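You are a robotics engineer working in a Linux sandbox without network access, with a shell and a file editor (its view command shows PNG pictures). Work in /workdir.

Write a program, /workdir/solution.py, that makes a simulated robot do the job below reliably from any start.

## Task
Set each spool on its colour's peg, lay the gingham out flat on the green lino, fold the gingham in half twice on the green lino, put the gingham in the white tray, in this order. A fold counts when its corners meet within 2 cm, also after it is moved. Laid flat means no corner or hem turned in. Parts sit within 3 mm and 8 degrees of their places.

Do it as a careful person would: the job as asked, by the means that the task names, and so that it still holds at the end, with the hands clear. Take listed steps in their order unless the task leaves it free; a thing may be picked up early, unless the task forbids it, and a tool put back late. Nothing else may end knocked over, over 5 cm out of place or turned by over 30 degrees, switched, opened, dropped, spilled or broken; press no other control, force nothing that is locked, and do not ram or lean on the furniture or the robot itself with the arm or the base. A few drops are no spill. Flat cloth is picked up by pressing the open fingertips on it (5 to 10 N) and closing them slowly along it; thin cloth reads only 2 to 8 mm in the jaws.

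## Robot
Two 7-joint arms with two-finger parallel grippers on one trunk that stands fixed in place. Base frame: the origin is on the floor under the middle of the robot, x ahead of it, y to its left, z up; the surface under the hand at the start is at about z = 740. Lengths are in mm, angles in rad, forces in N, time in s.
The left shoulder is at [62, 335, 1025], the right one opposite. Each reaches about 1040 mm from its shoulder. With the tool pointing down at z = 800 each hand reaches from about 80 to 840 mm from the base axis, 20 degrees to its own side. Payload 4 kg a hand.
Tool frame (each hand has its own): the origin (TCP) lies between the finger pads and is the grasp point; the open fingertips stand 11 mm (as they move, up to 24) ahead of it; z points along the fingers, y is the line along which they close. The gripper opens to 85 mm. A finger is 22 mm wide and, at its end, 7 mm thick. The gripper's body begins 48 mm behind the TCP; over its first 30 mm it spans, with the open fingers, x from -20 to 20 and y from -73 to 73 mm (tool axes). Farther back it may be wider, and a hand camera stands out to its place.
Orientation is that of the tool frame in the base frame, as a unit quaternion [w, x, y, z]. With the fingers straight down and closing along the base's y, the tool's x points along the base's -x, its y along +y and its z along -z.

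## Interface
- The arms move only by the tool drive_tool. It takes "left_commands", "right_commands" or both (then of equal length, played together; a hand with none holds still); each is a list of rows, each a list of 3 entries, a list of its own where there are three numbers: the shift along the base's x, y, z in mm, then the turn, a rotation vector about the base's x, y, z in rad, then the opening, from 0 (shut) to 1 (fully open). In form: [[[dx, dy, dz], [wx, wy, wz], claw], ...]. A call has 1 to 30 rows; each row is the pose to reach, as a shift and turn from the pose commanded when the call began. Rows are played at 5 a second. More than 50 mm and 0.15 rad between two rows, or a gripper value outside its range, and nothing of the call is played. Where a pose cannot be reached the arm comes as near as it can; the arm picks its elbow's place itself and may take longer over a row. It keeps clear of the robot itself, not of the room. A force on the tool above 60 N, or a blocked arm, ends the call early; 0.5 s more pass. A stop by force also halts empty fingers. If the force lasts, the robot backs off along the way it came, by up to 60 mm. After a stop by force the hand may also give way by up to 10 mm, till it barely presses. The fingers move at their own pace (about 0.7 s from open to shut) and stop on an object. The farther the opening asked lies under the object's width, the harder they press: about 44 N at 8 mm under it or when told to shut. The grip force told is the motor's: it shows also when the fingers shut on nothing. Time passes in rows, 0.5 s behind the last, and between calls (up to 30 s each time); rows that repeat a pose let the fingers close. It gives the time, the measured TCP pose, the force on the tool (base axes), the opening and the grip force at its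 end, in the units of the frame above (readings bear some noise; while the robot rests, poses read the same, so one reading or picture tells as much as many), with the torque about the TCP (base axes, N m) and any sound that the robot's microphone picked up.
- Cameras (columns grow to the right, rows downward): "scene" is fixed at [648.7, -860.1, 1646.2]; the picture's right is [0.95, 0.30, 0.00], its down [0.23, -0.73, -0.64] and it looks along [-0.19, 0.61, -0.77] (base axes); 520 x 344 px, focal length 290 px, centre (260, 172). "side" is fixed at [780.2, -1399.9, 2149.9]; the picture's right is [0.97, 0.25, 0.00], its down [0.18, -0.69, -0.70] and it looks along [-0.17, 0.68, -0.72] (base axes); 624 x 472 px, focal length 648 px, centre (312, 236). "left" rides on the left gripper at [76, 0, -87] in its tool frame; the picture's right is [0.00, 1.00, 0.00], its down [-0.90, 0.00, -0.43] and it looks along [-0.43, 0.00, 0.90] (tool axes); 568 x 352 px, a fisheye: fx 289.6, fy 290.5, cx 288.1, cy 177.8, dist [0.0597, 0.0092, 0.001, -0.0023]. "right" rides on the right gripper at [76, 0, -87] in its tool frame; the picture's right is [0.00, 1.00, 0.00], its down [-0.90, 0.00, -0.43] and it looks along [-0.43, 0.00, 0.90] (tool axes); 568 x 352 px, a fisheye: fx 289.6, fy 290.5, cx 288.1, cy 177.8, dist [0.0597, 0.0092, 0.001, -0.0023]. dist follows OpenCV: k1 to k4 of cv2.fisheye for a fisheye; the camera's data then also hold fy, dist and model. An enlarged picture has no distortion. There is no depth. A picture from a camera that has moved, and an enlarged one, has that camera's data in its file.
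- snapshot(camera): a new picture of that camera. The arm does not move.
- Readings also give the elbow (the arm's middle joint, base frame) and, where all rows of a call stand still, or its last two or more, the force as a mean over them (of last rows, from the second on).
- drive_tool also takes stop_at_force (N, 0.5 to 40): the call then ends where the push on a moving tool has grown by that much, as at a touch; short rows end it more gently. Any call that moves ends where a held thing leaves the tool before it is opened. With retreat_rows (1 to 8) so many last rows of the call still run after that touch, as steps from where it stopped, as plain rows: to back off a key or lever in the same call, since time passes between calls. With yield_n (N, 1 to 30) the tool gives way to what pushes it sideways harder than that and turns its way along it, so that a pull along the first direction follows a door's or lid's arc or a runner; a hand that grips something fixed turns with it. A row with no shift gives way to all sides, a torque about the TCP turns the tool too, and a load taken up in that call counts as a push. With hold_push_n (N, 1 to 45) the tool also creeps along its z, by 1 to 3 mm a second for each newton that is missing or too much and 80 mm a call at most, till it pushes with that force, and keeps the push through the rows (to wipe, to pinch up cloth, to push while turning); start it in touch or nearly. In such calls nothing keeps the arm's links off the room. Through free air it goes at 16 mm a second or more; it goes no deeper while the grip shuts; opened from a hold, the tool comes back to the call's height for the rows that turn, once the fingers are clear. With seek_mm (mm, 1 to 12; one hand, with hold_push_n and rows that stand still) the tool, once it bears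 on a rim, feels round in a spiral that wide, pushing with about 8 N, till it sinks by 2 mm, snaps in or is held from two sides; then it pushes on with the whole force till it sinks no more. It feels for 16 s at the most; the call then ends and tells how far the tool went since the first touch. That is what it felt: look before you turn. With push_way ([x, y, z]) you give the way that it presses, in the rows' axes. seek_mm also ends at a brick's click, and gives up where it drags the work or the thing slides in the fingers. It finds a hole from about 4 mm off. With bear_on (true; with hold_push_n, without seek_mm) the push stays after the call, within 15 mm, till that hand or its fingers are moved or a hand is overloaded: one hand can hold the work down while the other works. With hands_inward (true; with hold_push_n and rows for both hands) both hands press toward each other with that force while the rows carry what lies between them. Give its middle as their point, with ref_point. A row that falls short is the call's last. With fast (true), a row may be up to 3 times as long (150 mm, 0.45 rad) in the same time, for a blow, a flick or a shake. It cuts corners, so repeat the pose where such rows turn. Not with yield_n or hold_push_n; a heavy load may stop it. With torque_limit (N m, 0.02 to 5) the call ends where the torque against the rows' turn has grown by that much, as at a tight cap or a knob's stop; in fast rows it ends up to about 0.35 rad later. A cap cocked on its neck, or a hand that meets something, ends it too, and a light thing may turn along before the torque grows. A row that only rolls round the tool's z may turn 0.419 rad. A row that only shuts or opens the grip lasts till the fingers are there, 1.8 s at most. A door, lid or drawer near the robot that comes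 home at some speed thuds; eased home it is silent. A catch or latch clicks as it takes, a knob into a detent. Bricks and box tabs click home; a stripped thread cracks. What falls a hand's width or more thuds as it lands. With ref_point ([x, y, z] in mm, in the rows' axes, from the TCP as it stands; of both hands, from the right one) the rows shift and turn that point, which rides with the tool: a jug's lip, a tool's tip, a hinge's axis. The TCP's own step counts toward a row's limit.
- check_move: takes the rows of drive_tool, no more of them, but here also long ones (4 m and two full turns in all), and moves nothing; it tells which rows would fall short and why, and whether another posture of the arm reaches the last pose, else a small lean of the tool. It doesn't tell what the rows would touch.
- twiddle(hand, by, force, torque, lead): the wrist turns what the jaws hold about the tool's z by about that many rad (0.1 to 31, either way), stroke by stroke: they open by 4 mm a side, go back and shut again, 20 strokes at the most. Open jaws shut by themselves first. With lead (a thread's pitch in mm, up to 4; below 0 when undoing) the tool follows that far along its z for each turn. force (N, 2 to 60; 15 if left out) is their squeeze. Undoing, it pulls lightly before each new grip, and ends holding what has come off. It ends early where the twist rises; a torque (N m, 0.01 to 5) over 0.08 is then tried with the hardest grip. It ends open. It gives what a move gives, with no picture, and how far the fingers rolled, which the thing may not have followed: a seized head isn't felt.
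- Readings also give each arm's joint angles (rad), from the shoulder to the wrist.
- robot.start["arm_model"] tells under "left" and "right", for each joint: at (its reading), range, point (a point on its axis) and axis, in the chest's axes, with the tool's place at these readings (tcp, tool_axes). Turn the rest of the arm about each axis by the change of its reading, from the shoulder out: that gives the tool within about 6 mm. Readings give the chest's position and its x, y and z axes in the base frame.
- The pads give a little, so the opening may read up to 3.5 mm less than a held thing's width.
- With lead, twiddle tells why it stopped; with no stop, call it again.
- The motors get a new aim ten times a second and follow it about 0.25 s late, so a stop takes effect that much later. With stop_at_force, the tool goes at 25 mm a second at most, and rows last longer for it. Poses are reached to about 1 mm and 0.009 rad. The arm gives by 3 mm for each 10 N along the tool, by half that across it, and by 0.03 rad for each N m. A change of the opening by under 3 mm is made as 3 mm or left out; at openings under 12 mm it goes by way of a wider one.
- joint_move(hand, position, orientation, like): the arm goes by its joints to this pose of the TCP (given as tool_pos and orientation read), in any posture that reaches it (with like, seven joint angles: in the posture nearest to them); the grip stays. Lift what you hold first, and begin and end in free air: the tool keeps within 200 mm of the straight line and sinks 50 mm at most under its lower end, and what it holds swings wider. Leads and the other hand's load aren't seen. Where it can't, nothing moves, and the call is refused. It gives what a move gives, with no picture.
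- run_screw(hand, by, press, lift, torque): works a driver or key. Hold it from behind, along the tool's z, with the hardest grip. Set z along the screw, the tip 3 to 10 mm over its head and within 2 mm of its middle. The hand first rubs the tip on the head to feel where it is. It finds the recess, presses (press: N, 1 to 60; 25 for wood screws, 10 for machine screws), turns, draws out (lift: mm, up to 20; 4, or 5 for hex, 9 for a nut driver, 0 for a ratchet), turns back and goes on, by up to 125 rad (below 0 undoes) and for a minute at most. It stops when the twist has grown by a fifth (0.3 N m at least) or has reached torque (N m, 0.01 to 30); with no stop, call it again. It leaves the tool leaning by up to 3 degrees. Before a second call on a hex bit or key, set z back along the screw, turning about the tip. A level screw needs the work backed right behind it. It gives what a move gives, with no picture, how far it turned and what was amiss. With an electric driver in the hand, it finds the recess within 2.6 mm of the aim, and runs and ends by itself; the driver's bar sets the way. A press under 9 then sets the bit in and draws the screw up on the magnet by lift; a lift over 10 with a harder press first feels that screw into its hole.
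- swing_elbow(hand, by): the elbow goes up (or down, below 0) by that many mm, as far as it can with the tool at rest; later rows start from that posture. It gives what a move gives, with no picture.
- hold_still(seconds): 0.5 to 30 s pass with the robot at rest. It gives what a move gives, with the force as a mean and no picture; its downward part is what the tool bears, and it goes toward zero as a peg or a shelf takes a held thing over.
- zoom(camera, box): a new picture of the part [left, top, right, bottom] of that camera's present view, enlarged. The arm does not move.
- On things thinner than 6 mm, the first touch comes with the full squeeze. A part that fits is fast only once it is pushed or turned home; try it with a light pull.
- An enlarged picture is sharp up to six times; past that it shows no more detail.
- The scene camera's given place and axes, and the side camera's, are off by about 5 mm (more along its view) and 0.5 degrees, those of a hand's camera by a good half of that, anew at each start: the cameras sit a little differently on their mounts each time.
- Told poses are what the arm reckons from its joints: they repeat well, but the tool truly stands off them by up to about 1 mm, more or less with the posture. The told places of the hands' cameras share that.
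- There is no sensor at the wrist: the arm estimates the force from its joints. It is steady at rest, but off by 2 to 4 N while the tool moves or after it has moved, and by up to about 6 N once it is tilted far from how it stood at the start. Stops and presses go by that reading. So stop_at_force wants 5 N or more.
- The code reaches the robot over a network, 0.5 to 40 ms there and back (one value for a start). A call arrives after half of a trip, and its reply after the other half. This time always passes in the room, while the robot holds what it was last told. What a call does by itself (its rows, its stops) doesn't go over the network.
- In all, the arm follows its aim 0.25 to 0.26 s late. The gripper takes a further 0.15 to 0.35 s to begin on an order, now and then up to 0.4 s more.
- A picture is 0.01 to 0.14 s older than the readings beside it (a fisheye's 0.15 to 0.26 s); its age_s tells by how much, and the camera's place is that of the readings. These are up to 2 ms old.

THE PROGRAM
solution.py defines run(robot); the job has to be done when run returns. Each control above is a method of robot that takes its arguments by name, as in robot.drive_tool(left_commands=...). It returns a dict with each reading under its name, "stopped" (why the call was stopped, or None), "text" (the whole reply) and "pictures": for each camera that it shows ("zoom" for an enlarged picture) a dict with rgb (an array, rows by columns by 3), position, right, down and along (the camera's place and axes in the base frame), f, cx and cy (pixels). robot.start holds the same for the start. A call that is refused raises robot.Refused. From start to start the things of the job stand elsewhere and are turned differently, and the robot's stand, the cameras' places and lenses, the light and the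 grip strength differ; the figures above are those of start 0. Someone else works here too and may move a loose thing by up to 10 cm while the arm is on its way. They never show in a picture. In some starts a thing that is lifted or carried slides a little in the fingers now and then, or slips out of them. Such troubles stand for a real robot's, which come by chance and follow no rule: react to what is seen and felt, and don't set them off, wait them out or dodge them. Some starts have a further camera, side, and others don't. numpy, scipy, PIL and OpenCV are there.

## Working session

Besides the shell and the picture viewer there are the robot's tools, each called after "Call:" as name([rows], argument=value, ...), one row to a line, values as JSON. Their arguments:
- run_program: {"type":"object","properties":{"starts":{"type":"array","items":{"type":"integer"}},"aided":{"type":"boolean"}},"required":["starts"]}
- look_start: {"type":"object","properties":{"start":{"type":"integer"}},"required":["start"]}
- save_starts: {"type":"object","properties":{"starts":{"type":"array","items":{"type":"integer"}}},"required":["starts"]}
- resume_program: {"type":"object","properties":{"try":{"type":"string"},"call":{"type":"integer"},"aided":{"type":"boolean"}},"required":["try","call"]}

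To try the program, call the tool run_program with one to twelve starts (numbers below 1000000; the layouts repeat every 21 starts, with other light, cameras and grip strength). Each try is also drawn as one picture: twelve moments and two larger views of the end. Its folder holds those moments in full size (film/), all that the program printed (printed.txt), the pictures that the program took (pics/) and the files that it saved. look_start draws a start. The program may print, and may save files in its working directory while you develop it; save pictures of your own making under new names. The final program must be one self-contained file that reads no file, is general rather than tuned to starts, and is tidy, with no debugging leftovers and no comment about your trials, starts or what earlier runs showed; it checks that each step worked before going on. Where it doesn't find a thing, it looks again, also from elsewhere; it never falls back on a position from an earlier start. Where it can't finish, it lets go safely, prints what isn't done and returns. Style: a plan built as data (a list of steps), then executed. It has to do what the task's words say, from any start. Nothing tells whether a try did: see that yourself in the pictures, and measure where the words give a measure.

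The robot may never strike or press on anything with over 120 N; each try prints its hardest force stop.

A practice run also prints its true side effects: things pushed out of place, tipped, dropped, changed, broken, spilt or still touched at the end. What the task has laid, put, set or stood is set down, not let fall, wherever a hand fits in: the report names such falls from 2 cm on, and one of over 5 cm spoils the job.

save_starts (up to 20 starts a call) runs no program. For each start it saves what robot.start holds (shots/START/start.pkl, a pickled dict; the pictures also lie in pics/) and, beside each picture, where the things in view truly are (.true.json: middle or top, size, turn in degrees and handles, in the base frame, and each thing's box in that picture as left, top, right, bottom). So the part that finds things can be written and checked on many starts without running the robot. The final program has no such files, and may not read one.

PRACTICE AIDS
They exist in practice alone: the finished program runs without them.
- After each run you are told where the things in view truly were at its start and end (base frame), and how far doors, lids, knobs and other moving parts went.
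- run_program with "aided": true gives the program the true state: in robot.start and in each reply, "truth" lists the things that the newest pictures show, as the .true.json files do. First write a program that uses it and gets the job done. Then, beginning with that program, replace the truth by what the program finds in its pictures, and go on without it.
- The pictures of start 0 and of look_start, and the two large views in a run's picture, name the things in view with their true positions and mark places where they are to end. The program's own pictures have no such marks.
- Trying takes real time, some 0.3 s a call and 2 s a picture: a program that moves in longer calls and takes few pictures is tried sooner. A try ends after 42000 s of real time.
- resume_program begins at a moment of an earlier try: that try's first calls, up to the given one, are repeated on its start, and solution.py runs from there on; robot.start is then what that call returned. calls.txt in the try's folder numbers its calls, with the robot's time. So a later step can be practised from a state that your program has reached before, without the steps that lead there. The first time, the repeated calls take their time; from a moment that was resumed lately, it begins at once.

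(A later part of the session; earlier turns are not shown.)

View /workdir/view/scenes0.png

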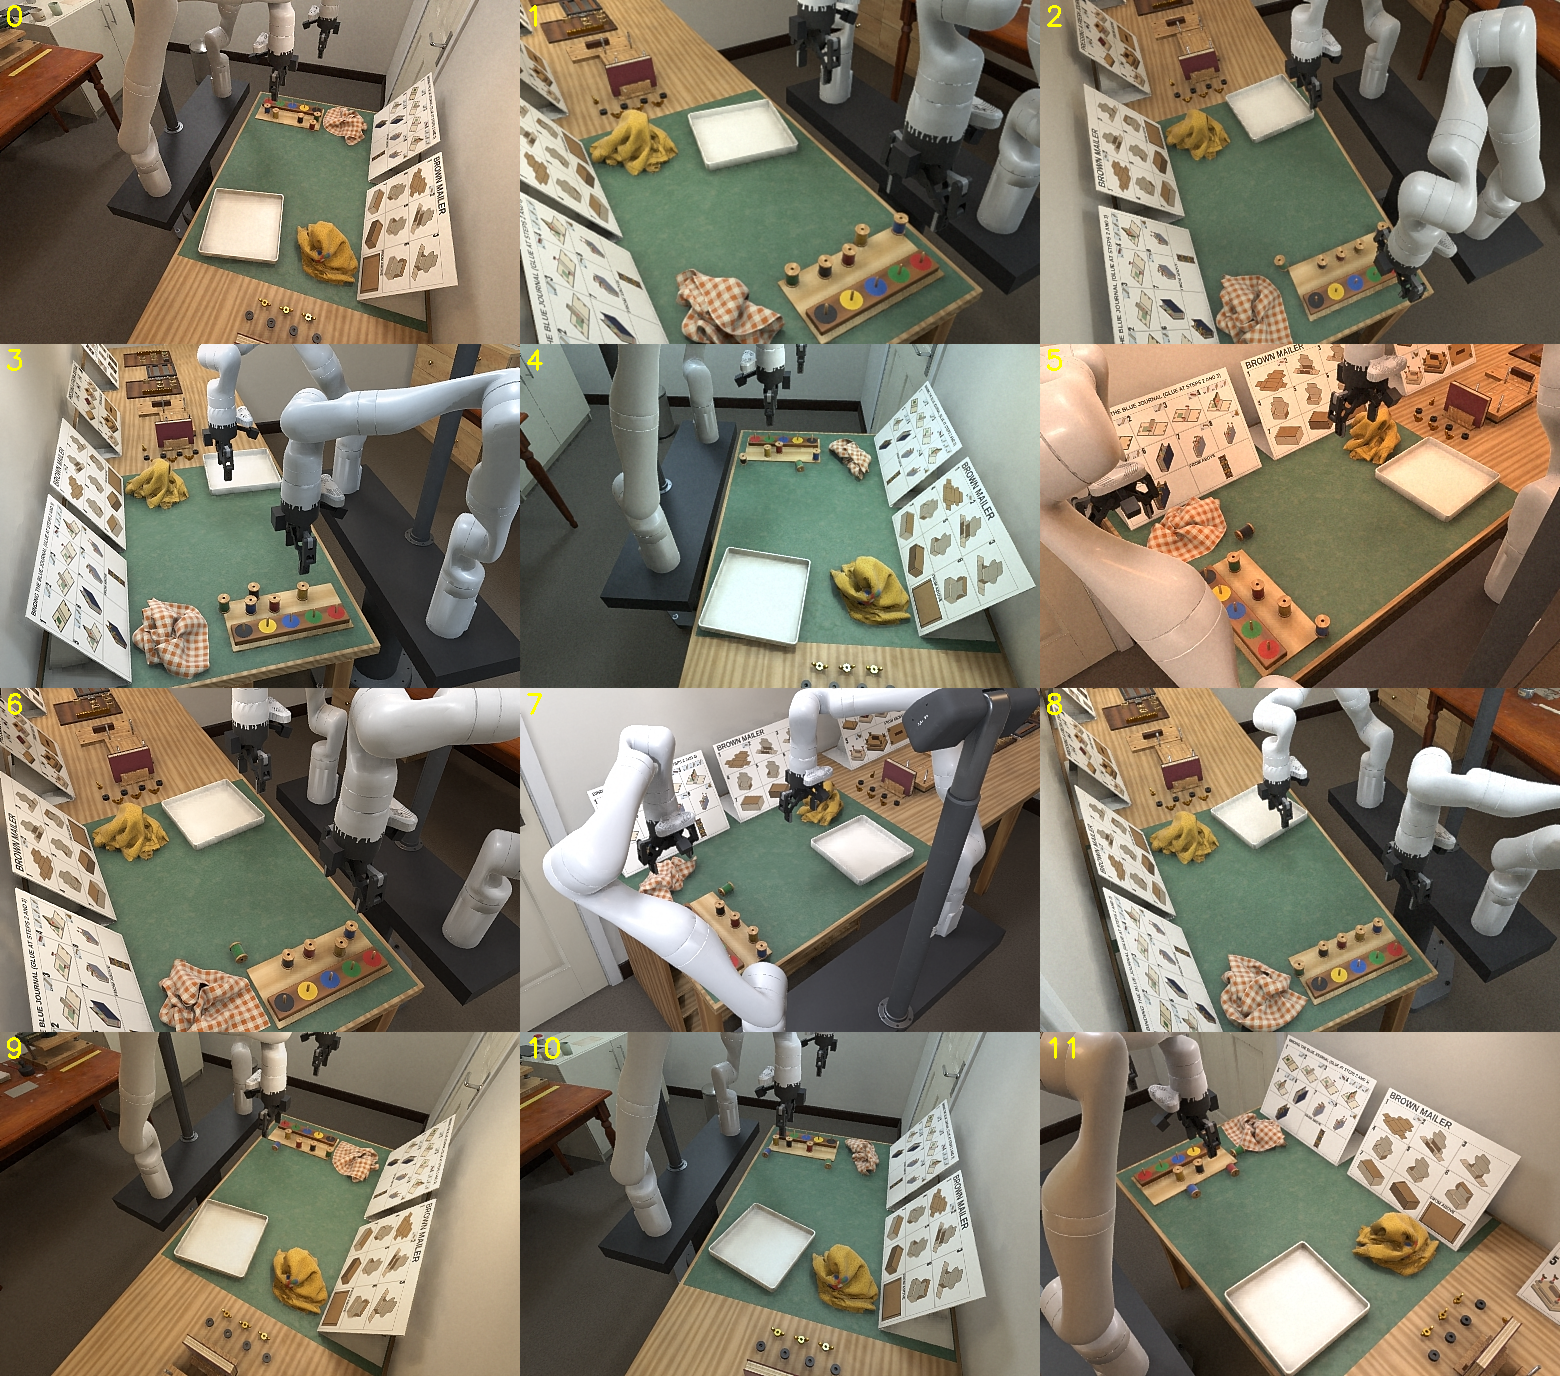

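View /workdir/view/scenes1.png

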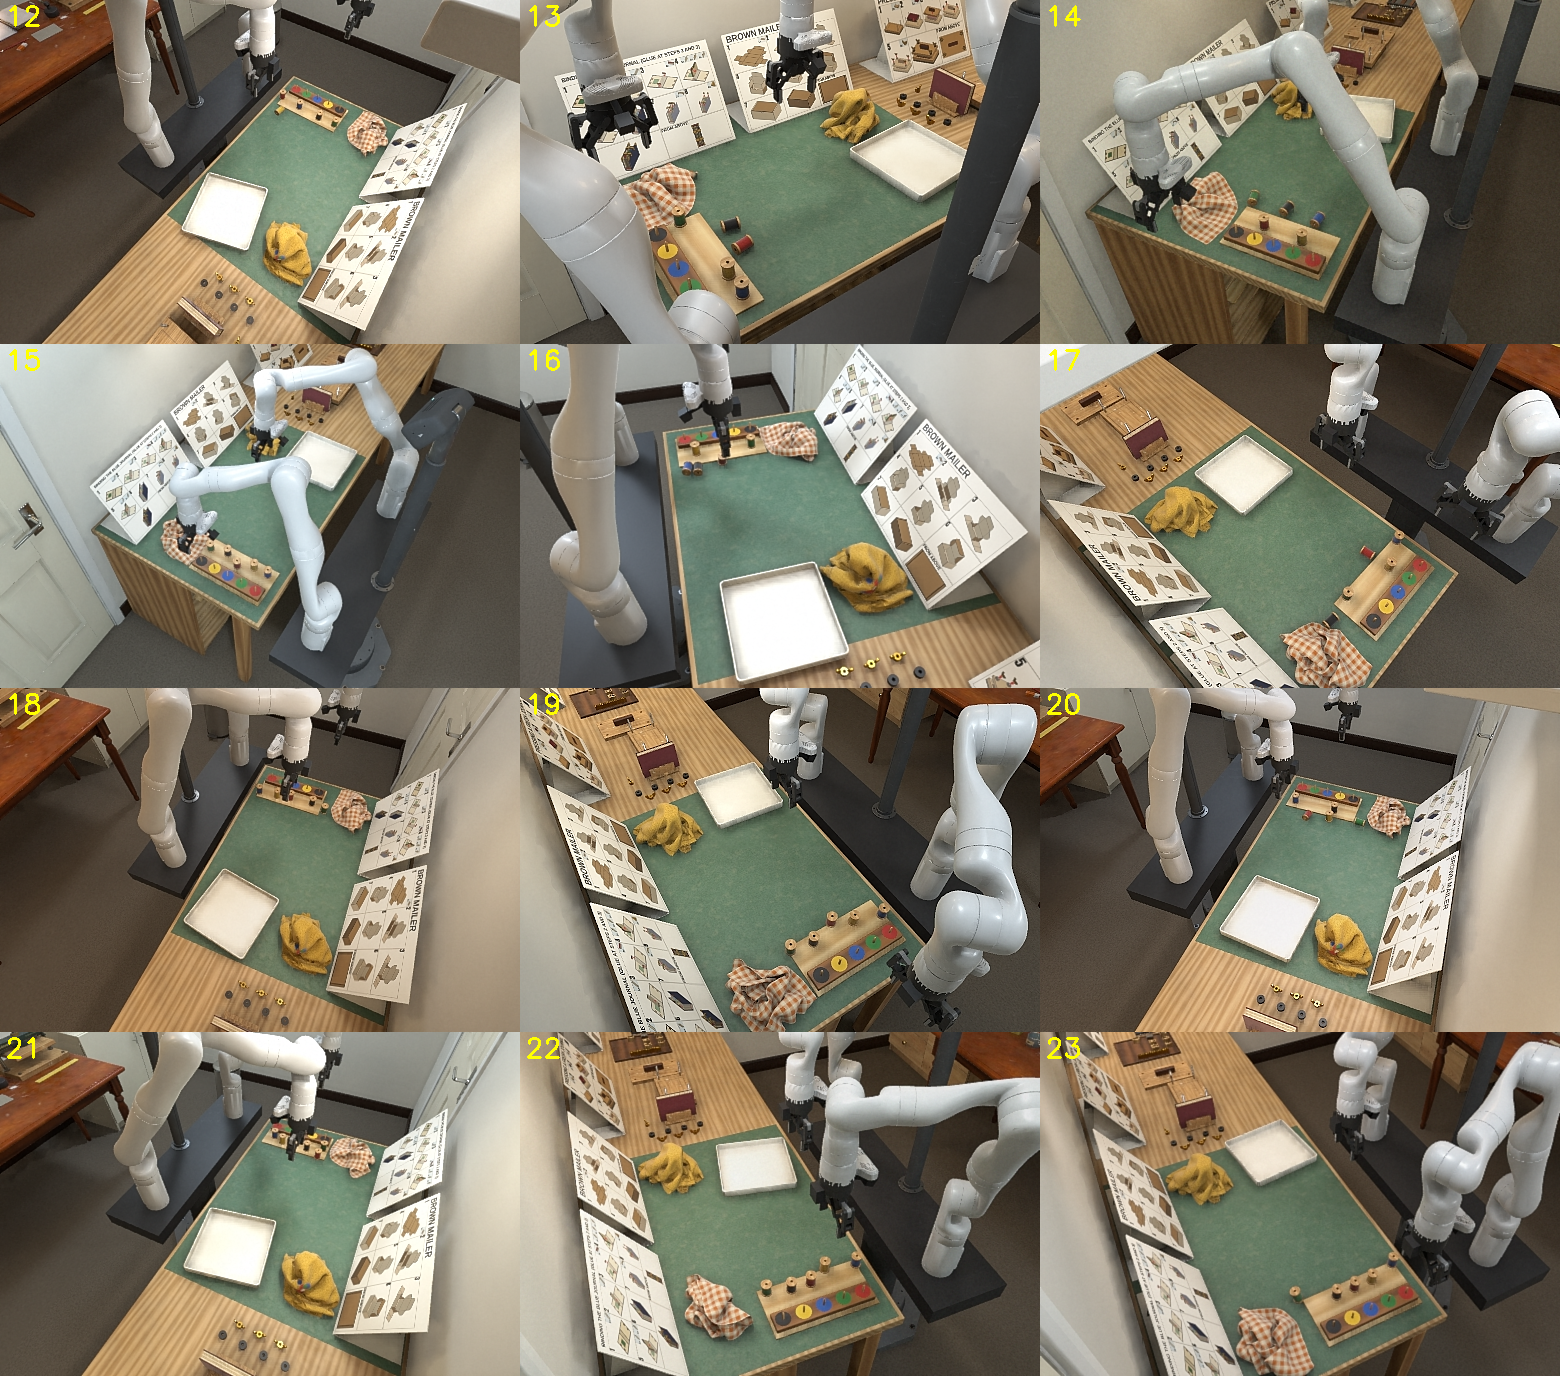

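```bash
cd /workdir && cat > summ2.py <<'E'
import pickle, json, glob, numpy as np
for s in range(21):
    T={}
    for f in glob.glob(f'shots/{s}/pics/*.true.json'):
        for t in json.load(open(f))['things']: T[t['name']]=t
    L=np.array(T['green lino']['top'][:2])
    o=f"{s:2d} L{L.astype(int)} tray{(np.array(T['fabric tray']['top'][:2])-L).astype(int)}/{T['fabric tray']['yaw']+90:.0f} g{(np.array(T['gingham']['centre'][:2])-L).astype(int)} "
    B=np.array(T['thread board']['centre'][:2])
    for c in 'red green blue yellow black'.split():
        t=T.get(c+' linen spool')
        if t is None: o+=' ?';continue
        r=(np.array(t['centre'][:2])-B).astype(int)
        o+=f" {c[:3]}({r[0]},{r[1]},{t['centre'][2]:.0f}" + (f" T{t['tilt']}/{t['yaw']:.0f}" if t['tilt'] else '')+')'
    print(o)
print(set(t['name'] for s in range(40) for f in glob.glob(f'shots/{s}/pics/*.true.json') for t in json.load(open(f))['things']))
print([ (s,list(pickle.load(open(f'shots/{s}/start.pkl','rb'))['pictures'])) for s in range(40) if len(pickle.load(open(f'shots/{s}/start.pkl','rb'))['pictures'])!=4])
for s in range(0,40,3):
    p=pickle.load(open(f'shots/{s}/start.pkl','rb'))['pictures']
    print(s,[(c,p[c]['rgb'].shape[:2],p[c]['f'],p[c].get('model')) for c in p])
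E
python3 summ2.py
```

```text
 0 L[540 -85] tray[-108 -305]/10 g[183 332]  red(122,-79,769) gre(131,-17,769) blu(-109,-24,769) yel(-60,-48,769) bla(60,-48,769)
 1 L[540 -35] tray[-115 -247]/-11 g[187 276]  red(0,-48,769) gre(129,-65,769) blu(-152,-62,769) yel(-58,-79,769) bla(60,-48,769)
 2 L[590 -35] tray[-116 -362]/7 g[205 335]  red(0,-48,769) gre(167,-93,765 T17/92) blu(-148,-71,769) yel(-60,-48,769) bla(60,-48,769)
 3 L[ 540 -135] tray[-137 -377]/-3 g[205 335]  red(24,-25,769) gre(150,-56,769) blu(85,-33,769) yel(-60,-48,769) bla(66,-77,769)
 4 L[490 -85] tray[-130 -347]/-8 g[185 277]  red(-14,-23,769) gre(72,-117,754 T90/-167) blu(137,-63,769) yel(-60,-48,769) bla(-153,-99,764 T19/125)
 5 L[ 490 -185] tray[ -73 -336]/2 g[205 335]  red(13,-29,769) gre(114,-32,769) blu(-150,-79,769) yel(-60,-48,769) bla(193,-115,754 T90/-175)
 6 L[540 -85] tray[ -99 -321]/6 g[189 288]  red(0,-48,769) gre(153,-127,754 T90/179) blu(-120,-48,769) yel(-69,-19,769) bla(60,-48,769)
 7 L[ 540 -135] tray[-103 -260]/-3 g[187 357]  red(-7,-56,769) gre(129,-116,754 T90/7) blu(-144,-50,769) yel(-85,-64,769) bla(60,-48,769)
 8 L[590 -85] tray[-114 -345]/17 g[188 320]  red(0,-48,769) gre(148,-24,769) blu(-120,-48,769) yel(-60,-48,769) bla(60,-48,769)
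 9 L[540 -85] tray[-125 -311]/9 g[190 309]  red(4,-65,769) gre(150,-58,769) blu(-87,-116,754 T90/2) yel(-69,-31,769) bla(70,-53,769)
10 L[540 -35] tray[ -94 -266]/-17 g[182 318]  red(34,-37,769) gre(135,-116,754 T90/9) blu(-147,-114,754 T90/176) yel(-130,-29,769) bla(-66,-27,769)
11 L[ 590 -185] tray[-145 -275]/-2 g[205 335]  red(113,-111,754 T90/-8) gre(181,-43,754 T90/95) blu(-35,-111,754 T90/175) yel(-36,-31,769) bla(31,-42,769)
12 L[540 -35] tray[ -99 -327]/18 g[205 335]  red(-154,-33,769) gre(140,-43,769) blu(-51,-42,769) yel(-117,-118,754 T90/172) bla(60,-48,769)
13 L[ 490 -135] tray[ -78 -342]/5 g[182 322]  red(-5,-113,754 T90/-171) gre(143,-25,769) blu(-120,-48,769) yel(-60,-48,769) bla(67,-121,754 T90/-11)
14 L[490 -35] tray[ -98 -331]/13 g[195 309]  red(64,-25,769) gre(150,-114,754 T90/16) blu(-68,-112,754 T90/174) yel(-60,-19,769) bla(36,-115,754 T90/-7)
15 L[540 -85] tray[-111 -334]/0 g[170 313]  red(-1,-21,769) gre(129,-32,769) blu(-120,-48,769) yel(-60,-48,769) bla(60,-48,769)
16 L[490 -35] tray[ -67 -374]/-1 g[173 291]  red(-8,-98,765 T18/-50) gre(107,-36,769) blu(-129,-104,754 T90/164) yel(-89,-27,769) bla(-95,-115,754 T90/172)
17 L[ 590 -185] tray[ -87 -299]/1 g[205 335]  red(-47,-108,754 T90/7) gre(110,-66,769) blu(-151,-67,769) yel(-57,-29,769) bla(202,-52,755 T90/85)
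18 L[ 490 -135] tray[-105 -318]/-9 g[205 335]  red(4,-36,769) gre(173,-45,761) blu(-148,-55,769) yel(-60,-48,769) bla(109,-30,769)
19 L[490  15] tray[-121 -368]/-4 g[184 344]  red(-1,-79,769) gre(148,-68,769) blu(-147,-21,769) yel(-60,-48,769) bla(79,-55,769)
20 L[540 -85] tray[ -79 -304]/-4 g[205 335]  red(-39,-118,754 T90/-7) gre(184,-80,754 T90/87) blu(-120,-48,769) yel(53,-98,761) bla(60,-48,769)
{'thread stand', 'green lino', 'thread board', 'white tray', 'fabric tray', 'yellow painting t-shirt', 'binding leaflet', 'blue linen spool', 'red linen spool', 'black linen spool', 'gingham', 'yellow linen spool', 'green linen spool'}
[]
0 [('scene', (344, 520), 289.9, None), ('right', (352, 568), 289.6, 'fisheye'), ('left', (352, 568), 289.6, 'fisheye'), ('side', (472, 624), 648.4, None)]
3 [('scene', (344, 520), 472.6, None), ('right', (352, 568), 289.6, 'fisheye'), ('left', (352, 568), 289.6, 'fisheye'), ('side', (472, 624), 643.1, None)]
6 [('scene', (344, 520), 415.7, None), ('right', (352, 568), 289.6, 'fisheye'), ('left', (352, 568), 289.6, 'fisheye'), ('side', (472, 624), 410.7, None)]
9 [('scene', (344, 520), 285.1, None), ('right', (352, 568), 289.6, 'fisheye'), ('left', (352, 568), 289.6, 'fisheye'), ('side', (472, 624), 568.9, None)]
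12 [('scene', (344, 520), 277.8, None), ('right', (352, 568), 289.6, 'fisheye'), ('left', (352, 568), 289.6, 'fisheye'), ('side', (472, 624), 540.9, None)]
15 [('scene', (344, 520), 472.6, None), ('right', (352, 568), 289.6, 'fisheye'), ('left', (352, 568), 289.6, 'fisheye'), ('side', (472, 624), 445.1, None)]
18 [('scene', (344, 520), 284.7, None), ('right', (352, 568), 289.6, 'fisheye'), ('left', (352, 568), 289.6, 'fisheye'), ('side', (472, 624), 648.4, None)]
21 [('scene', (344, 520), 290.6, None), ('right', (352, 568), 289.6, 'fisheye'), ('left', (352, 568), 289.6, 'fisheye'), ('side', (472, 624), 648.4, None)]
24 [('scene', (344, 520), 356.1, None), ('right', (352, 568), 289.6, 'fisheye'), ('left', (352, 568), 289.6, 'fisheye'), ('side', (472, 624), 378.1, None)]
27 [('scene', (344, 520), 383.2, None), ('right', (352, 568), 289.6, 'fisheye'), ('left', (352, 568), 289.6, 'fisheye'), ('side', (472, 624), 483.2, None)]
30 [('scene', (344, 520), 359.1, None), ('right', (352, 568), 289.6, 'fisheye'), ('left', (352, 568), 289.6, 'fisheye'), ('side', (472, 624), 383.0, None)]
33 [('scene', (344, 520), 354.5, None), ('right', (352, 568), 289.6, 'fisheye'), ('left', (352, 568), 289.6, 'fisheye'), ('side', (472, 624), 494.9, None)]
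36 [('scene', (344, 520), 314.6, None), ('right', (352, 568), 289.6, 'fisheye'), ('left', (352, 568), 289.6, 'fisheye'), ('side', (472, 624), 648.4, None)]
39 [('scene', (344, 520), 435.2, None), ('right', (352, 568), 289.6, 'fisheye'), ('left', (352, 568), 289.6, 'fisheye'), ('side', (472, 624), 648.4, None)]
```

```bash
cd /workdir && mkdir -p dev && cat > dev/base.py <<'E'
import numpy as np, cv2, pickle, time
from scipy.spatial.transform import Rotation as Rot

def qrot(q):
    return Rot.from_quat([q[1], q[2], q[3], q[0]]).as_matrix()
def rotq(R):
    x, y, z, w = Rot.from_matrix(R).as_quat(); return [w, x, y, z]
def rv(v): return Rot.from_rotvec(v).as_matrix()
DOWN = np.diag([-1.0, 1.0, -1.0])
def tool(yaw=0.0, pitch=0.0):
    return rv([0, 0, np.radians(yaw)]) @ rv([0, np.radians(pitch), 0]) @ DOWN

class Bot:
    def __init__(s, robot):
        s.r = robot; s.last = robot.start; s.n = 0
        s.grip = {h: min(1.0, robot.start[h + '_gripper_width'] / 85) for h in ('left', 'right')}
        s.cmd = {}
        for h in ('left', 'right'): s.sync(h)
    def pos(s, h): return np.array(s.last[h + '_tool_pos'], float)
    def rot(s, h): return qrot(s.last[h + '_orientation'])
    def sync(s, h): s.cmd[h] = (s.pos(h), s.rot(h))
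    def go(s, goals, step=45.0, turn=0.14, rows=1, hold=0, **kw):
        """goals: hand -> (pos, rot, grip)"""
        G = {}
        n = rows
        for h, (p, R, g) in goals.items():
            p0, R0 = s.cmd[h]
            p = p0 if p is None else np.array(p, float); R = R0 if R is None else R
            g = s.grip[h] if g is None else g
            w = Rot.from_matrix(R @ R0.T).as_rotvec()
            n = max(n, int(np.ceil(np.linalg.norm(p - p0) / step)), int(np.ceil(np.linalg.norm(w) / turn)))
            G[h] = (p0, R0, s.grip[h], p, w, g)
        ts = list(np.arange(1, n + 1) / n) + [1.0] * hold
        for i in range(0, len(ts), 30):
            args = {}; end = {}
            for h, (p0, R0, g0, p, w, g) in G.items():
                pc, Rc = s.cmd[h]; rr = []
                for t in ts[i:i + 30]:
                    pt = p0 + t * (p - p0); Rt = rv(w * t) @ R0; gt = g0 + t * (g - g0)
                    rr.append([(pt - pc).tolist(), Rot.from_matrix(Rt @ Rc.T).as_rotvec().tolist(), float(np.clip(gt,0,1))])
                args[h + '_commands'] = rr; end[h] = (pt, Rt, gt)
            s.last = s.r.drive_tool(**args, **kw)
            for h, (pt, Rt, gt) in end.items():
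                s.cmd[h] = (pt, Rt); s.grip[h] = gt
                if s.last['stopped'] or 'hold_push_n' in kw: s.sync(h)
                elif np.linalg.norm(s.pos(h)-pt)>4: print('SHORT',h,np.round(pt),s.pos(h), s.last['text'][-300:])
            if s.last['stopped']: break
        return s.last
    def mv(s, h, p=None, R=None, g=None, **kw): return s.go({h: (p, R, g)}, **kw)
    def snap(s, cam, name=None, box=None):
        r = s.r.snapshot(camera=cam) if box is None else s.r.zoom(camera=cam, box=box)
        P = r['pictures'][cam if box is None else 'zoom']
        if name:
            pickle.dump((P, r.get('truth'), {k:v for k,v in s.last.items() if k not in('pictures',)}), open(name + '.pkl', 'wb'))
        return P
E
cat > dev/e1.py <<'E'
def run(robot):
    import os,sys
    print(os.getcwd(), sys.version, os.listdir('.'))
    b = Bot(robot)
    T = {t['name']: t for t in robot.start['truth']['things']} if isinstance(robot.start['truth'],dict) else {t['name']: t for t in robot.start['truth']}
    B = np.array(T['thread board']['centre']); G = np.array(T['gingham']['centre'])
    t=time.time()
    r = b.mv('right', [450,-350,1100])
    print(r['text'], list(r), list(r.get('pictures',{})), time.time()-t)
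    r = b.mv('left', [B[0]-40, B[1]-20, 930], tool(0, 25.5))
    print(r['text'])
    P=b.snap('left', 'a')
    P=b.snap('left', 'az', [150,60,420,240]); print({k:(v.shape if k=='rgb' else v) for k,v in P.items()})
    P=b.snap('left', 'az2', [0,0,568,352]); print({k:(v.shape if k=='rgb' else v) for k,v in P.items()})
    P=b.snap('left', 'az3', [240,120,330,180]); print({k:(v.shape if k=='rgb' else v) for k,v in P.items()})
    r = b.mv('left', [B[0], B[1]+40, 850], tool(0, 0))
    b.snap('left', 'b')
    r = b.mv('left', [B[0], B[1]-30, 850], tool(90, 0))
    print(r['text'])
    b.snap('left', 'c')
    r = b.mv('left', [G[0]-50, G[1], 950], tool(0, 10))
    b.snap('left', 'd')
    P=b.snap('left', 'dz', [134,40,434,260])
    P=b.snap('scene', 'sz', [240,70,400,180]); print({k:(v.shape if k=='rgb' else v) for k,v in P.items()})
    print(robot.hold_still(seconds=1)['text'])
    print(robot.check_move(left_commands=[[[100,0,0],[0,0,0],1],[[400,0,0],[0,0,0],1]]))
E
cat dev/base.py dev/e1.py > solution.py
```

```text
(no output)
```

Call:
run_program(starts=[4], aided=true)

```text
start 4: the program ran to its end; ended at 14 s after 16 calls; force stops 0; side effects: none; picture: runs/003_start4/film.png
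truly, at the start (base frame, mm): red linen spool middle [379.0, 232.0, 769.0], turned 12.0 degrees; green linen spool middle [465.0, 138.0, 754.0], turned -167.0 degrees; blue linen spool middle [530.0, 192.0, 769.0], turned -166.0 degrees; yellow linen spool middle [333.0, 207.0, 769.0], turned -90.0 degrees; black linen spool middle [240.0, 156.0, 764.0], turned 125.0 degrees; gingham middle [675.0, 192.0, 767.0], its own corners [[686.0, 162.0, 742.0], [698.0, 64.0, 761.0], [712.0, 87.0, 771.0], [597.0, 295.0, 743.0]], 16% lying open; green lino top [490.0, -85.0, 740.0], turned -90.0 degrees; fabric tray top [360.0, -432.0, 744.0], turned -98.0 degrees; thread stand middle [393.0, 295.0, 772.0], turned -90.0 degrees; thread board middle [393.0, 255.0, 744.0], turned -90.0 degrees
truly, at the end (base frame, mm): red linen spool middle [379.0, 232.0, 769.0], turned 12.0 degrees; green linen spool middle [465.0, 138.0, 754.0], turned -167.0 degrees; blue linen spool middle [530.0, 192.0, 769.0], turned -166.0 degrees; yellow linen spool middle [333.0, 207.0, 769.0], turned -90.0 degrees; black linen spool middle [240.0, 156.0, 764.0], turned 125.0 degrees; gingham middle [675.0, 192.0, 767.0], its own corners [[686.0, 162.0, 742.0], [698.0, 64.0, 761.0], [712.0, 87.0, 771.0], [597.0, 295.0, 743.0]], 16% lying open; green lino top [490.0, -85.0, 740.0], turned -90.0 degrees; fabric tray top [360.0, -432.0, 744.0], turned -98.0 degrees; binding leaflet middle [882.0, 150.0, 873.0], turned -90.0 degrees; thread board middle [393.0, 255.0, 744.0], turned -90.0 degrees; thread stand middle [393.0, 295.0, 772.0], turned -90.0 degrees; white tray middle [360.0, -432.0, 755.0], turned -98.0 degrees; yellow painting t-shirt middle [666.0, -410.0, 775.0], its own corners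 (two of the hem, then the upper outer ends) [[747.0, -415.0, 742.0], [671.0, -433.0, 741.0], [650.0, -312.0, 741.0], [727.0, -483.0, 743.0]], the middle of its top edge [574.0, -357.0, 742.0], 17% lying open; wing nut middle [527.0, -620.0, 751.0], turned -10.0 degrees
ast pose from here)', 'left hand would fall short': 'row 1, 2 (row 1: the arm is stretched; short by 35.0 mm and 0.0 rad; no clear posture reaches the last pose from here)', 'truth': [{'name': 'red linen spool', 'centre': [379.0, 232.0, 769.0], 'size': [30.0, 30.0, 42.0], 'yaw': 12.0, 'tilt': 0, 'foot_top_z': [748.0, 790.0]}, {'name': 'green linen spool', 'centre': [465.0, 138.0, 754.0], 'size': [30.0, 30.0, 42.0], 'yaw': -167.0, 'tilt': 90, 'foot_top_z': [734.0, 774.0]}, {'name': 'blue linen spool', 'centre': [530.0, 192.0, 769.0], 'size': [30.0, 30.0, 42.0], 'yaw': -166.0, 'tilt': 0, 'foot_top_z': [748.0, 790.0]}, {'name': 'yellow linen spool', 'centre': [333.0, 207.0, 769.0], 'size': [30.0, 30.0, 42.0], 'yaw': -90.0, 'tilt': 0, 'foot_top_z': [748.0, 790.0]}, {'name': 'black linen spool', 'centre': [240.0, 156.0, 764.0], 'size': [30.0, 30.0, 42.0], 'yaw': 125.0, 'tilt': 19, 'foot_top_z': [738.0, 791.0]}, {'name': 'gingham', 'centre': [675.0, 192.0, 767.0], 'corners': [[582.0, 254.0, 741.0], [698.0, 64.0, 761.0], [735.0, 113.0, 751.0], [689.0, 279.0, 765.0]], 'top_z': 819.0, 'own_corners': [[686.0, 162.0, 742.0], [698.0, 64.0, 761.0], [712.0, 87.0, 771.0], [597.0, 295.0, 743.0]], 'lies_open': 0.16}, {'name': 'green lino', 'top': [490.0, -85.0, 740.0], 'size': [950.0, 580.0], 'yaw': -90.0}, {'name': 'fabric tray', 'top': [360.0, -432.0, 744.0], 'size': [252.0, 252.0], 'yaw': -98.0}, {'name': 'binding leaflet', 'centre': [882.0, 150.0, 873.0], 'size': [420.0, 193.0, 265.0], 'yaw': -90.0, 'tilt': 0, 'foot_top_z':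 [740.0, 1005.0]}, {'name': 'thread board', 'centre': [393.0, 255.0, 744.0], 'size': [160.0, 310.0, 8.0], 'yaw': -90.0, 'tilt': 0, 'foot_top_z': [740.0, 748.0]}, {'name': 'thread stand', 'centre': [393.0, 295.0, 772.0], 'size': [56.0, 296.0, 48.0], 'yaw': -90.0, 'tilt': 0, 'foot_top_z': [748.0, 796.0]}, {'name': 'white tray', 'centre': [360.0, -432.0, 755.0], 'size': [260.0, 260.0, 30.0], 'yaw': -98.0, 'tilt': 0, 'foot_top_z': [740.0, 770.0]}, {'name': 'yellow painting t-shirt', 'centre': [666.0, -410.0, 775.0], 'corners': [[564.0, -347.0, 747.0], [628.0, -495.0, 750.0], [775.0, -478.0, 744.0], [694.0, -310.0, 746.0]], 'top_z': 868.0, 'own_corners': [[747.0, -415.0, 742.0], [671.0, -433.0, 741.0], [650.0, -312.0, 741.0], [727.0, -483.0, 743.0]], 'lies_open': 0.17, 'neck': [574.0, -357.0, 742.0]}, {'name': 'wing nut', 'centre': [527.0, -620.0, 751.0], 'size': [41.0, 17.0, 22.0], 'yaw': -10.0, 'tilt': 0, 'foot_top_z': [740.0, 762.0]}], 'pictures': {}}
```

```bash
cd /workdir && ls -R runs/003_start4 | head -70; cut -c1-900 runs/003_start4/printed.txt | head -90; cat runs/003_start4/calls.txt | cut -c1-200
```

```text
runs/003_start4:
a.pkl
az.pkl
az2.pkl
az3.pkl
b.pkl
c.pkl
calls.txt
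d.pkl
dz.pkl
film
film.png
pics
printed.txt
solution.py
sz.pkl

runs/003_start4/film:
00_0s.png
01_0s.png
02_6s.png
03_6s.png
04_6s.png
05_6s.png
06_12s.png
07_12s.png
08_12s.png
09_12s.png
10_14s.png
11_14s.png

runs/003_start4/pics:
000_left.json
000_left.png
000_right.json
000_right.png
000_scene.json
000_scene.png
000_side.json
000_side.png
003_left.json
003_left.png
004_zoom.json
004_zoom.png
005_zoom.json
005_zoom.png
006_zoom.json
006_zoom.png
009_left.json
009_left.png
011_left.json
011_left.png
014_left.json
014_left.png
015_zoom.json
015_zoom.png
016_zoom.json
016_zoom.png
/workdir/runs/003_start4 3.13.15 (main, Aug  5 2026, 12:25:43) [GCC 15.3.0] ['.link', 'solution.py', 'printed.txt', 'pics']
clock: 2.9
left_tool_pos: [453.9, 299.8, 1080.0]
left_orientation: [0.0, -0.001, 1.0, 0.0]
left_force: [-0.1, -0.7, -0.4]
left_moment: [0.08, -0.05, 0.01]
left_gripper_width: 85.0
left_finger_force: 0.1
left_joint angles: [-0.529, 0.291, -0.812, 1.501, 0.211, 1.44, 2.852]
left_elbow: [156.9, 395.1, 1429.1]
right_tool_pos: [449.8, -350.6, 1100.4]
right_orientation: [0.001, 0.0, 1.0, 0.0]
right_force: [0.6, 0.5, -2.2]
right_moment: [-0.01, -0.01, -0.13]
right_gripper_width: 85.0
right_finger_force: 0.0
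right_joint angles: [-0.525, 0.232, -0.607, 1.463, 0.133, 1.487, 3.061]
right_elbow: [137.0, -382.0, 1434.9]
right joints allow a turn about the tool's z of: [6.283, 0.0]
chest position: [0.0, -0.0, 1024.8]
chest axes: [[1.0, 0.0, 0.0], [0.0, 1.0, 0.0], [0.0, 0.0, 1.0]] ['stopped', 'text', 'clock', 'left_tool_pos', 'left_orientation', 'left_force', 'left_moment', 'left_gripper_width', 'left_finger_force', 'left_joint angles', 'left_elbow', 'right_tool_pos', 'right_orientation', 'right_force', 'right_moment', 'right_gripper_width', 'right_finger_force', 'right_joint angles', 'right_elbow', "right joints allow a turn about the tool's z of", 'chest position', 'chest axes', 'truth', 'pictures'] [] 1.951603651046753
clock: 4.5
left_tool_pos: [352.2, 234.8, 930.1]
left_orientation: [-0.222, -0.001, 0.975, 0.0]
left_force: [0.0, 0.0, 0.3]
left_moment: [-0.11, -0.1, 0.17]
left_gripper_width: 85.0
left_finger_force: 0.1
left_joint angles: [-0.29, 0.592, -0.768, 1.747, 0.204, 1.368, 2.587]
left_elbow: [279.0, 403.0, 1377.0]
right_tool_pos: [449.8, -350.2, 1100.4]
right_orientation: [0.0, 0.0, 1.0, 0.0]
right_force: [0.6, 0.0, -1.9]
right_moment: [0.03, -0.04, -0.16]
right_gripper_width: 85.0
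right_finger_force: 0.1
right_joint angles: [-0.522, 0.232, -0.606, 1.463, 0.133, 1.487, 3.061]
right_elbow: [137.9, -382.0, 1435.0]
left joints allow a turn about the tool's z of: [1.396, -6.283]
chest position: [0.0, -0.0, 1024.8]
chest axes: [[1.0, 0.0, 0.0], [0.0, 1.0, 0.0], [0.0, 0.0, 1.0]]
{'position': array([ 320.5,  234.2, 1040.9]), 'right': array([-3.4e-03,  1.0e+00,  6.0e-04]), 'down': array([ 1.    ,  0.0034, -0.0018]), 'along': array([-1.8e-03,  6.0e-04, -1.0e+00]), 'f': 545.6, 'cx': 291.1, 'cy': 344.6, 'age_s': 0.233, 'rgb': (568, 568, 3)}
{'position': array([ 320.2,  234.4, 1040.7]), 'right': array([-3.4e-03,  1.0e+00,  3.0e-04]), 'down': array([ 1.    ,  0.0034, -0.002 ]), 'along': array([-2.e-03,  3.e-04, -1.e+00]), 'f': 182.3, 'cx': 291.5, 'cy': 286.2, 'age_s': 0.216, 'rgb': (568, 568, 3)}
{'position': array([ 320.2,  234.5, 1040.8]), 'right': array([-0.0037,  1.    , -0.    ]), 'down': array([ 1.    ,  0.0037, -0.0012]), 'along': array([-0.0012, -0.    , -1.    ]), 'f': 1795.7, 'cx': 303.9, 'cy': 459.1, 'age_s': 0.232, 'rgb': (568, 568, 3)}
clock: 8.9
left_tool_pos: [393.0, 224.7, 850.3]
left_orientation: [-0.001, 0.708, -0.706, -0.002]
left_force: [-0.5, 1.8, -1.1]
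left_moment: [-0.27, 0.18, 0.06]
left_gripper_width: 85.0
left_finger_force: 0.0
left_joint angles: [0.108, 0.415, -0.257, 2.1, 0.176, 0.648, 1.084]
left_elbow: [227.9, 316.9, 1410.0]
right_tool_pos: [449.8, -350.1, 1100.3]
right_orientation: [0.0, 0.0, 1.0, 0.0]
right_force: [0.7, 0.2, -1.8]
right_moment: [0.05, -0.05, -0.14]
right_gripper_width: 85.0
right_finger_force: 0.1
right_joint angles: [-0.522, 0.232, -0.606, 1.463, 0.133, 1.487, 3.06]
right_elbow: [137.9, -382.0, 1435.0]
left joints allow a turn about the tool's z of: [2.967, -5.585]
chest position: [0.0, -0.0, 1024.8]
chest axes: [[1.0, 0.0, 0.0], [0.0, 1.0, 0.0], [0.0, 0.0, 1.0]]
{'position': array([ 447.1, -905.3, 1589.7]), 'right': array([0.998 , 0.0639, 0.    ]), 'down': array([ 0.0467, -0.7287, -0.6833]), 'along': array([-0.0437,  0.6819, -0.7302]), 'f': 1049.2, 'cx': 72.4, 'cy': 319.0, 'age_s': 0.049, 'rgb': (344, 520, 3)}
clock: 13.6
left_tool_pos: [624.5, 192.3, 950.3]
left_orientation: [-0.088, -0.001, 0.996, 0.0]
left_force: [-0.2, 2.3, 0.6]
left_mean force: [-0.21, 2.2, 0.56]
left_moment: [-0.23, -0.17, 0.02]
left_gripper_width: 85.0
left_finger_force: 0.0
left_joint angles: [0.005, 0.946, -0.637, 0.81, 0.428, 1.66, 2.688]
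left_elbow: [398.9, 335.0, 1274.1]
right_tool_pos: [449.8, -350.2, 1100.3]
right_orientation: [0.0, 0.0, 1.0, 0.0]
right_force: [0.3, 0.0, -2.1]
right_mean force: [0.28, -0.01, -2.07]
right_moment: [0.09, -0.15, -0.16]
right_gripper_width: 85.0
right_finger_force: 0.1
right_joint angles: [-0.522, 0.232, -0.606, 1.463, 0.133, 1.487, 3.061]
right_elbow: [137.9, -382.0, 1435.0]
chest position: [0.0, -0.0, 1024.8]
chest axes: [[1.0, 0.0, 0.0], [0.0, 1.0, 0.0], [0.0, 0.0, 1.0]]
{'stopped': None, 'text': 'left hand would fall short: row 1, 2 (row 1: the arm is stretched; short by 35.0 mm and 0.0 rad; no clear posture reaches the last pose from here)', 'left hand would fall short': 'row 1, 2 (row 1: the arm is stretched; short by 35.0 mm and 0.0 rad; no clear posture reaches the last pose from here)', 'truth': [{'name': 'red linen spool', 'centre': [379.0, 232.0, 769.0], 'size': [30.0, 30.0, 42.0], 'yaw': 12.0, 'tilt': 0, 'foot_top_z': [748.0, 790.0]}, {'name': 'green linen spool', 'centre': [465.0, 138.0, 754.0], 'size': [30.0, 30.0, 42.0], 'yaw': -167.0, 'tilt': 90, 'foot_top_z': [734.0, 774.0]}, {'name': 'blue linen spool', 'centre': [530.0, 192.0, 769.0], 'size': [30.0, 30.0, 42.0], 'yaw': -166.0, 'tilt': 0, 'foot_top_z': [748.0, 790.0]}, {'name': 'yellow linen spool', 'centre': [333.0, 207.0, 769.0], 'size': [30.0, 30.0, 42.0], 'yaw': -90.0, 'tilt': 0, 'foot
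1 2.9 s drive_tool
2 4.5 s drive_tool
3 4.5 s snapshot
4 4.5 s zoom
5 4.6 s zoom
6 4.6 s zoom
7 6.0 s drive_tool
8 6.0 s snapshot
9 8.9 s drive_tool
10 9.0 s snapshot
11 11.9 s drive_tool
12 11.9 s snapshot
13 12.0 s zoom
14 12.0 s zoom
15 13.6 s hold_still
16 13.6 s check_move
```

```bash
cd /workdir && cat > dev/mont.py <<'E'
import sys, cv2, numpy as np
def mont(files, out, cols=3, w=568, h=None, label=True):
    ims=[]
    for f in files:
        im=cv2.imread(f) if isinstance(f,str) else f
        hh=h or int(im.shape[0]*w/im.shape[1])
        s=min(w/im.shape[1], hh/im.shape[0])
        im=cv2.resize(im,(int(im.shape[1]*s),int(im.shape[0]*s)),interpolation=cv2.INTER_AREA if s<1 else cv2.INTER_CUBIC)
        if label and isinstance(f,str): cv2.putText(im,f.split('/')[-1][:-4],(3,14),0,0.5,(0,255,255),1)
        ims.append(im)
    rows=[]
    for i in range(0,len(ims),cols):
        r=ims[i:i+cols]; H=max(x.shape[0] for x in r)
        row=np.zeros((H,w*cols,3),np.uint8)
        for j,x in enumerate(r): row[:x.shape[0],j*w:j*w+x.shape[1]]=x
        rows.append(row)
    cv2.imwrite(out,np.vstack(rows))
if __name__=='__main__':
    mont(sys.argv[4:], sys.argv[1], int(sys.argv[2]), int(sys.argv[3]))
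E
cd runs/003_start4/pics && python3 /workdir/dev/mont.py /workdir/view/m.png 3 568 003_left.png 009_left.png 011_left.png 004_zoom.png 005_zoom.png 006_zoom.png 014_left.png 015_zoom.png 016_zoom.png
```

```text
(no output)
```

View /workdir/view/m.png

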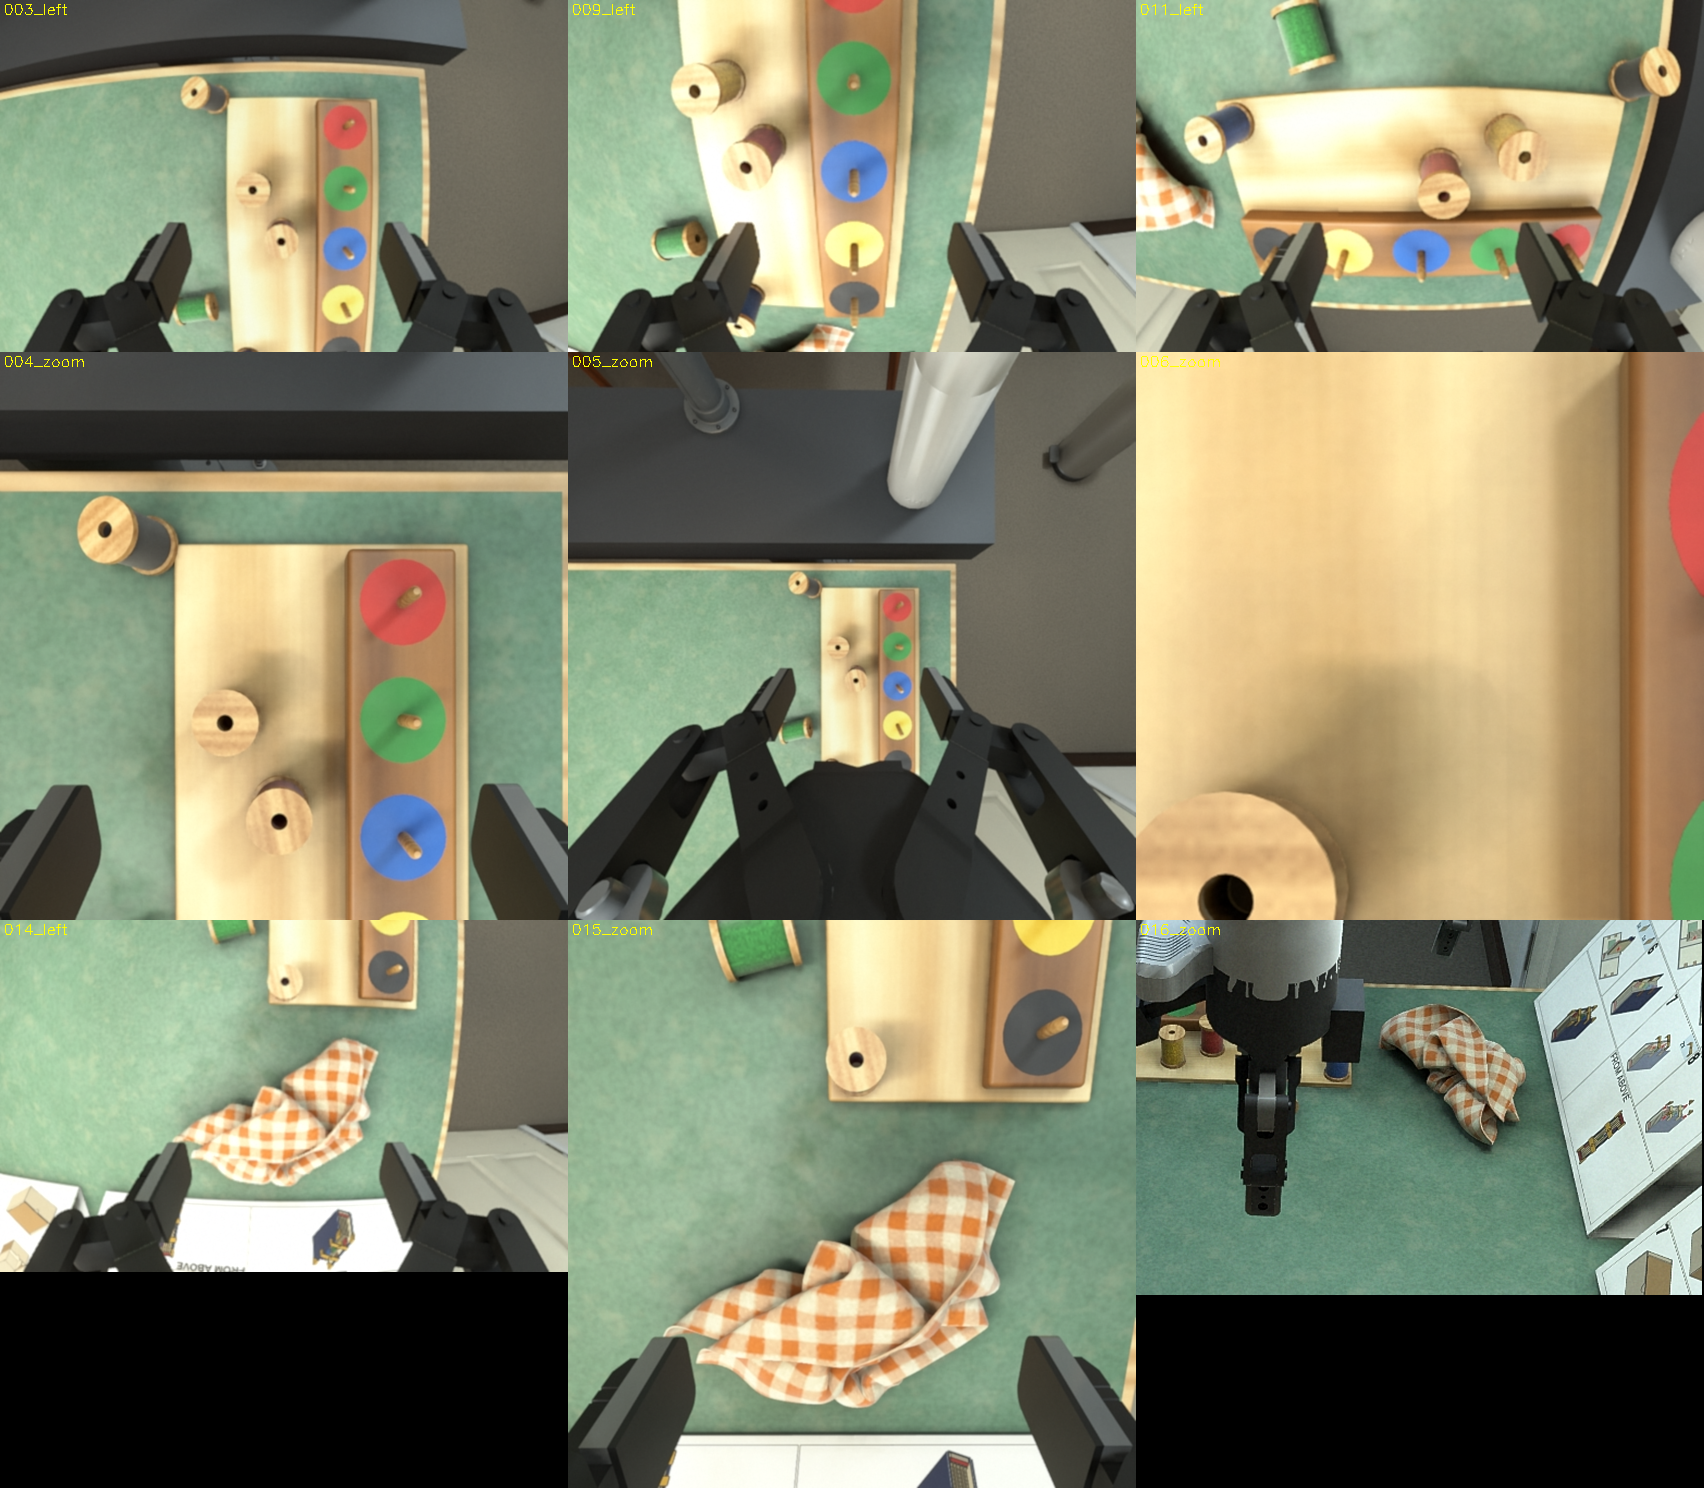

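```bash
cd /workdir && python3 -c "
import importlib
for m in ['torch','sklearn','skimage','numba','matplotlib','mujoco','jax','tensorflow']:
    try: importlib.import_module(m); print(m,'ok')
    except Exception as e: print(m,'no')
"; which gcc g++ cc
python3 - <<'E'
import re
s=open('/workdir/dev/base.py').read()
s=s.replace("""s.grip = {h: min(1.0, robot.start[h + '_gripper_width'] / 85) for h in ('left', 'right')}""","""s.grip = {h: 0.0 if robot.start[h+'_finger_force']>5 else min(1.0, robot.start[h + '_gripper_width'] / 85) for h in ('left', 'right')}""")
s+='''
def truth(r, name):
    for t in r.get('truth') or []:
        if t['name'] == name: return t
def look_rot(along, down):
    """tool rotation such that the camera looks along `along` with picture-down near `down`"""
    a = np.array(along, float); a /= np.linalg.norm(a)
    d = np.array(down, float); d -= a * (d @ a); d /= np.linalg.norm(d)
    C = np.column_stack([np.cross(d, a), d, a])
    Ct = np.column_stack([[0, 1, 0], [-0.9025, 0, -0.4306], [-0.4306, 0, 0.9025]])
    U,_,Vt=np.linalg.svd(C @ Ct.T)
    return U@Vt
def cam_pose(eye, target, down):
    R = look_rot(np.subtract(target, eye), down)
    return np.array(eye, float) - R @ [76, 0, -87], R
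def st(b, tag=''):
    r=b.last; g=truth(r,'gingham')
    print(tag, 't',r['clock'], 'L',r['left_tool_pos'],r['left_gripper_width'],r['left_force'],'R',r['right_tool_pos'],r['right_gripper_width'],r['right_force'], 'stop' if r['stopped'] else '', (np.array(g['own_corners']).astype(int).tolist(), g['lies_open']) if g else None, flush=True)
'''
open('/workdir/dev/base.py','w').write(s)
E
cat > dev/e2.py <<'E'
def run(robot):
    b = Bot(robot)
    G = np.array(truth(robot.start,'gingham')['centre'])
    t=time.time()
    b.mv('right', [450,-350,1050])
    b.mv('left', [G[0]-20, G[1], 860], tool(0,0), 0.7); st(b,'above')
    b.mv('left', [G[0]-20, G[1], 775]); st(b,'down')
    b.mv('left', g=0, rows=4, hold=3); st(b,'closed')
    b.snap('left')
    b.mv('left', [G[0]-100, G[1], 1000], step=25); st(b,'up')
    b.mv('left', [500, 100, 1150], step=25,hold=5); st(b,'up2')
    print(time.time()-t)
    b.snap('left',box=[0,0,568,352]); b.snap('scene'); b.snap('side')
    p,R=cam_pose([450,-350,1100],[500,100,980],[0,0,-1])
    print(p,R)
    print(robot.check_move(right_commands=[[(p-b.pos('right')).tolist(), Rot.from_matrix(R@b.rot('right').T).as_rotvec().tolist(),1]])['text'])
    b.mv('right',p,R); st(b,'look'); print(b.last['right_joint angles'])
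    b.snap('right',box=[84,0,484,352])
    b.mv('left', [500,100,1150], tool(-60,0)); st(b,'turn')
    b.snap('right',box=[84,0,484,352])
    print(time.time()-t)
E
cat dev/base.py dev/e2.py > solution.py
```

```text
torch no
sklearn no
skimage no
numba no
matplotlib no
mujoco ok
jax no
tensorflow nowhich: no gcc in (/usr/local/sbin:/usr/local/bin:/usr/sbin:/usr/bin:/sbin:/bin)
which: no g++ in (/usr/local/sbin:/usr/local/bin:/usr/sbin:/usr/bin:/sbin:/bin)
which: no cc in (/usr/local/sbin:/usr/local/bin:/usr/sbin:/usr/bin:/sbin:/bin)
```

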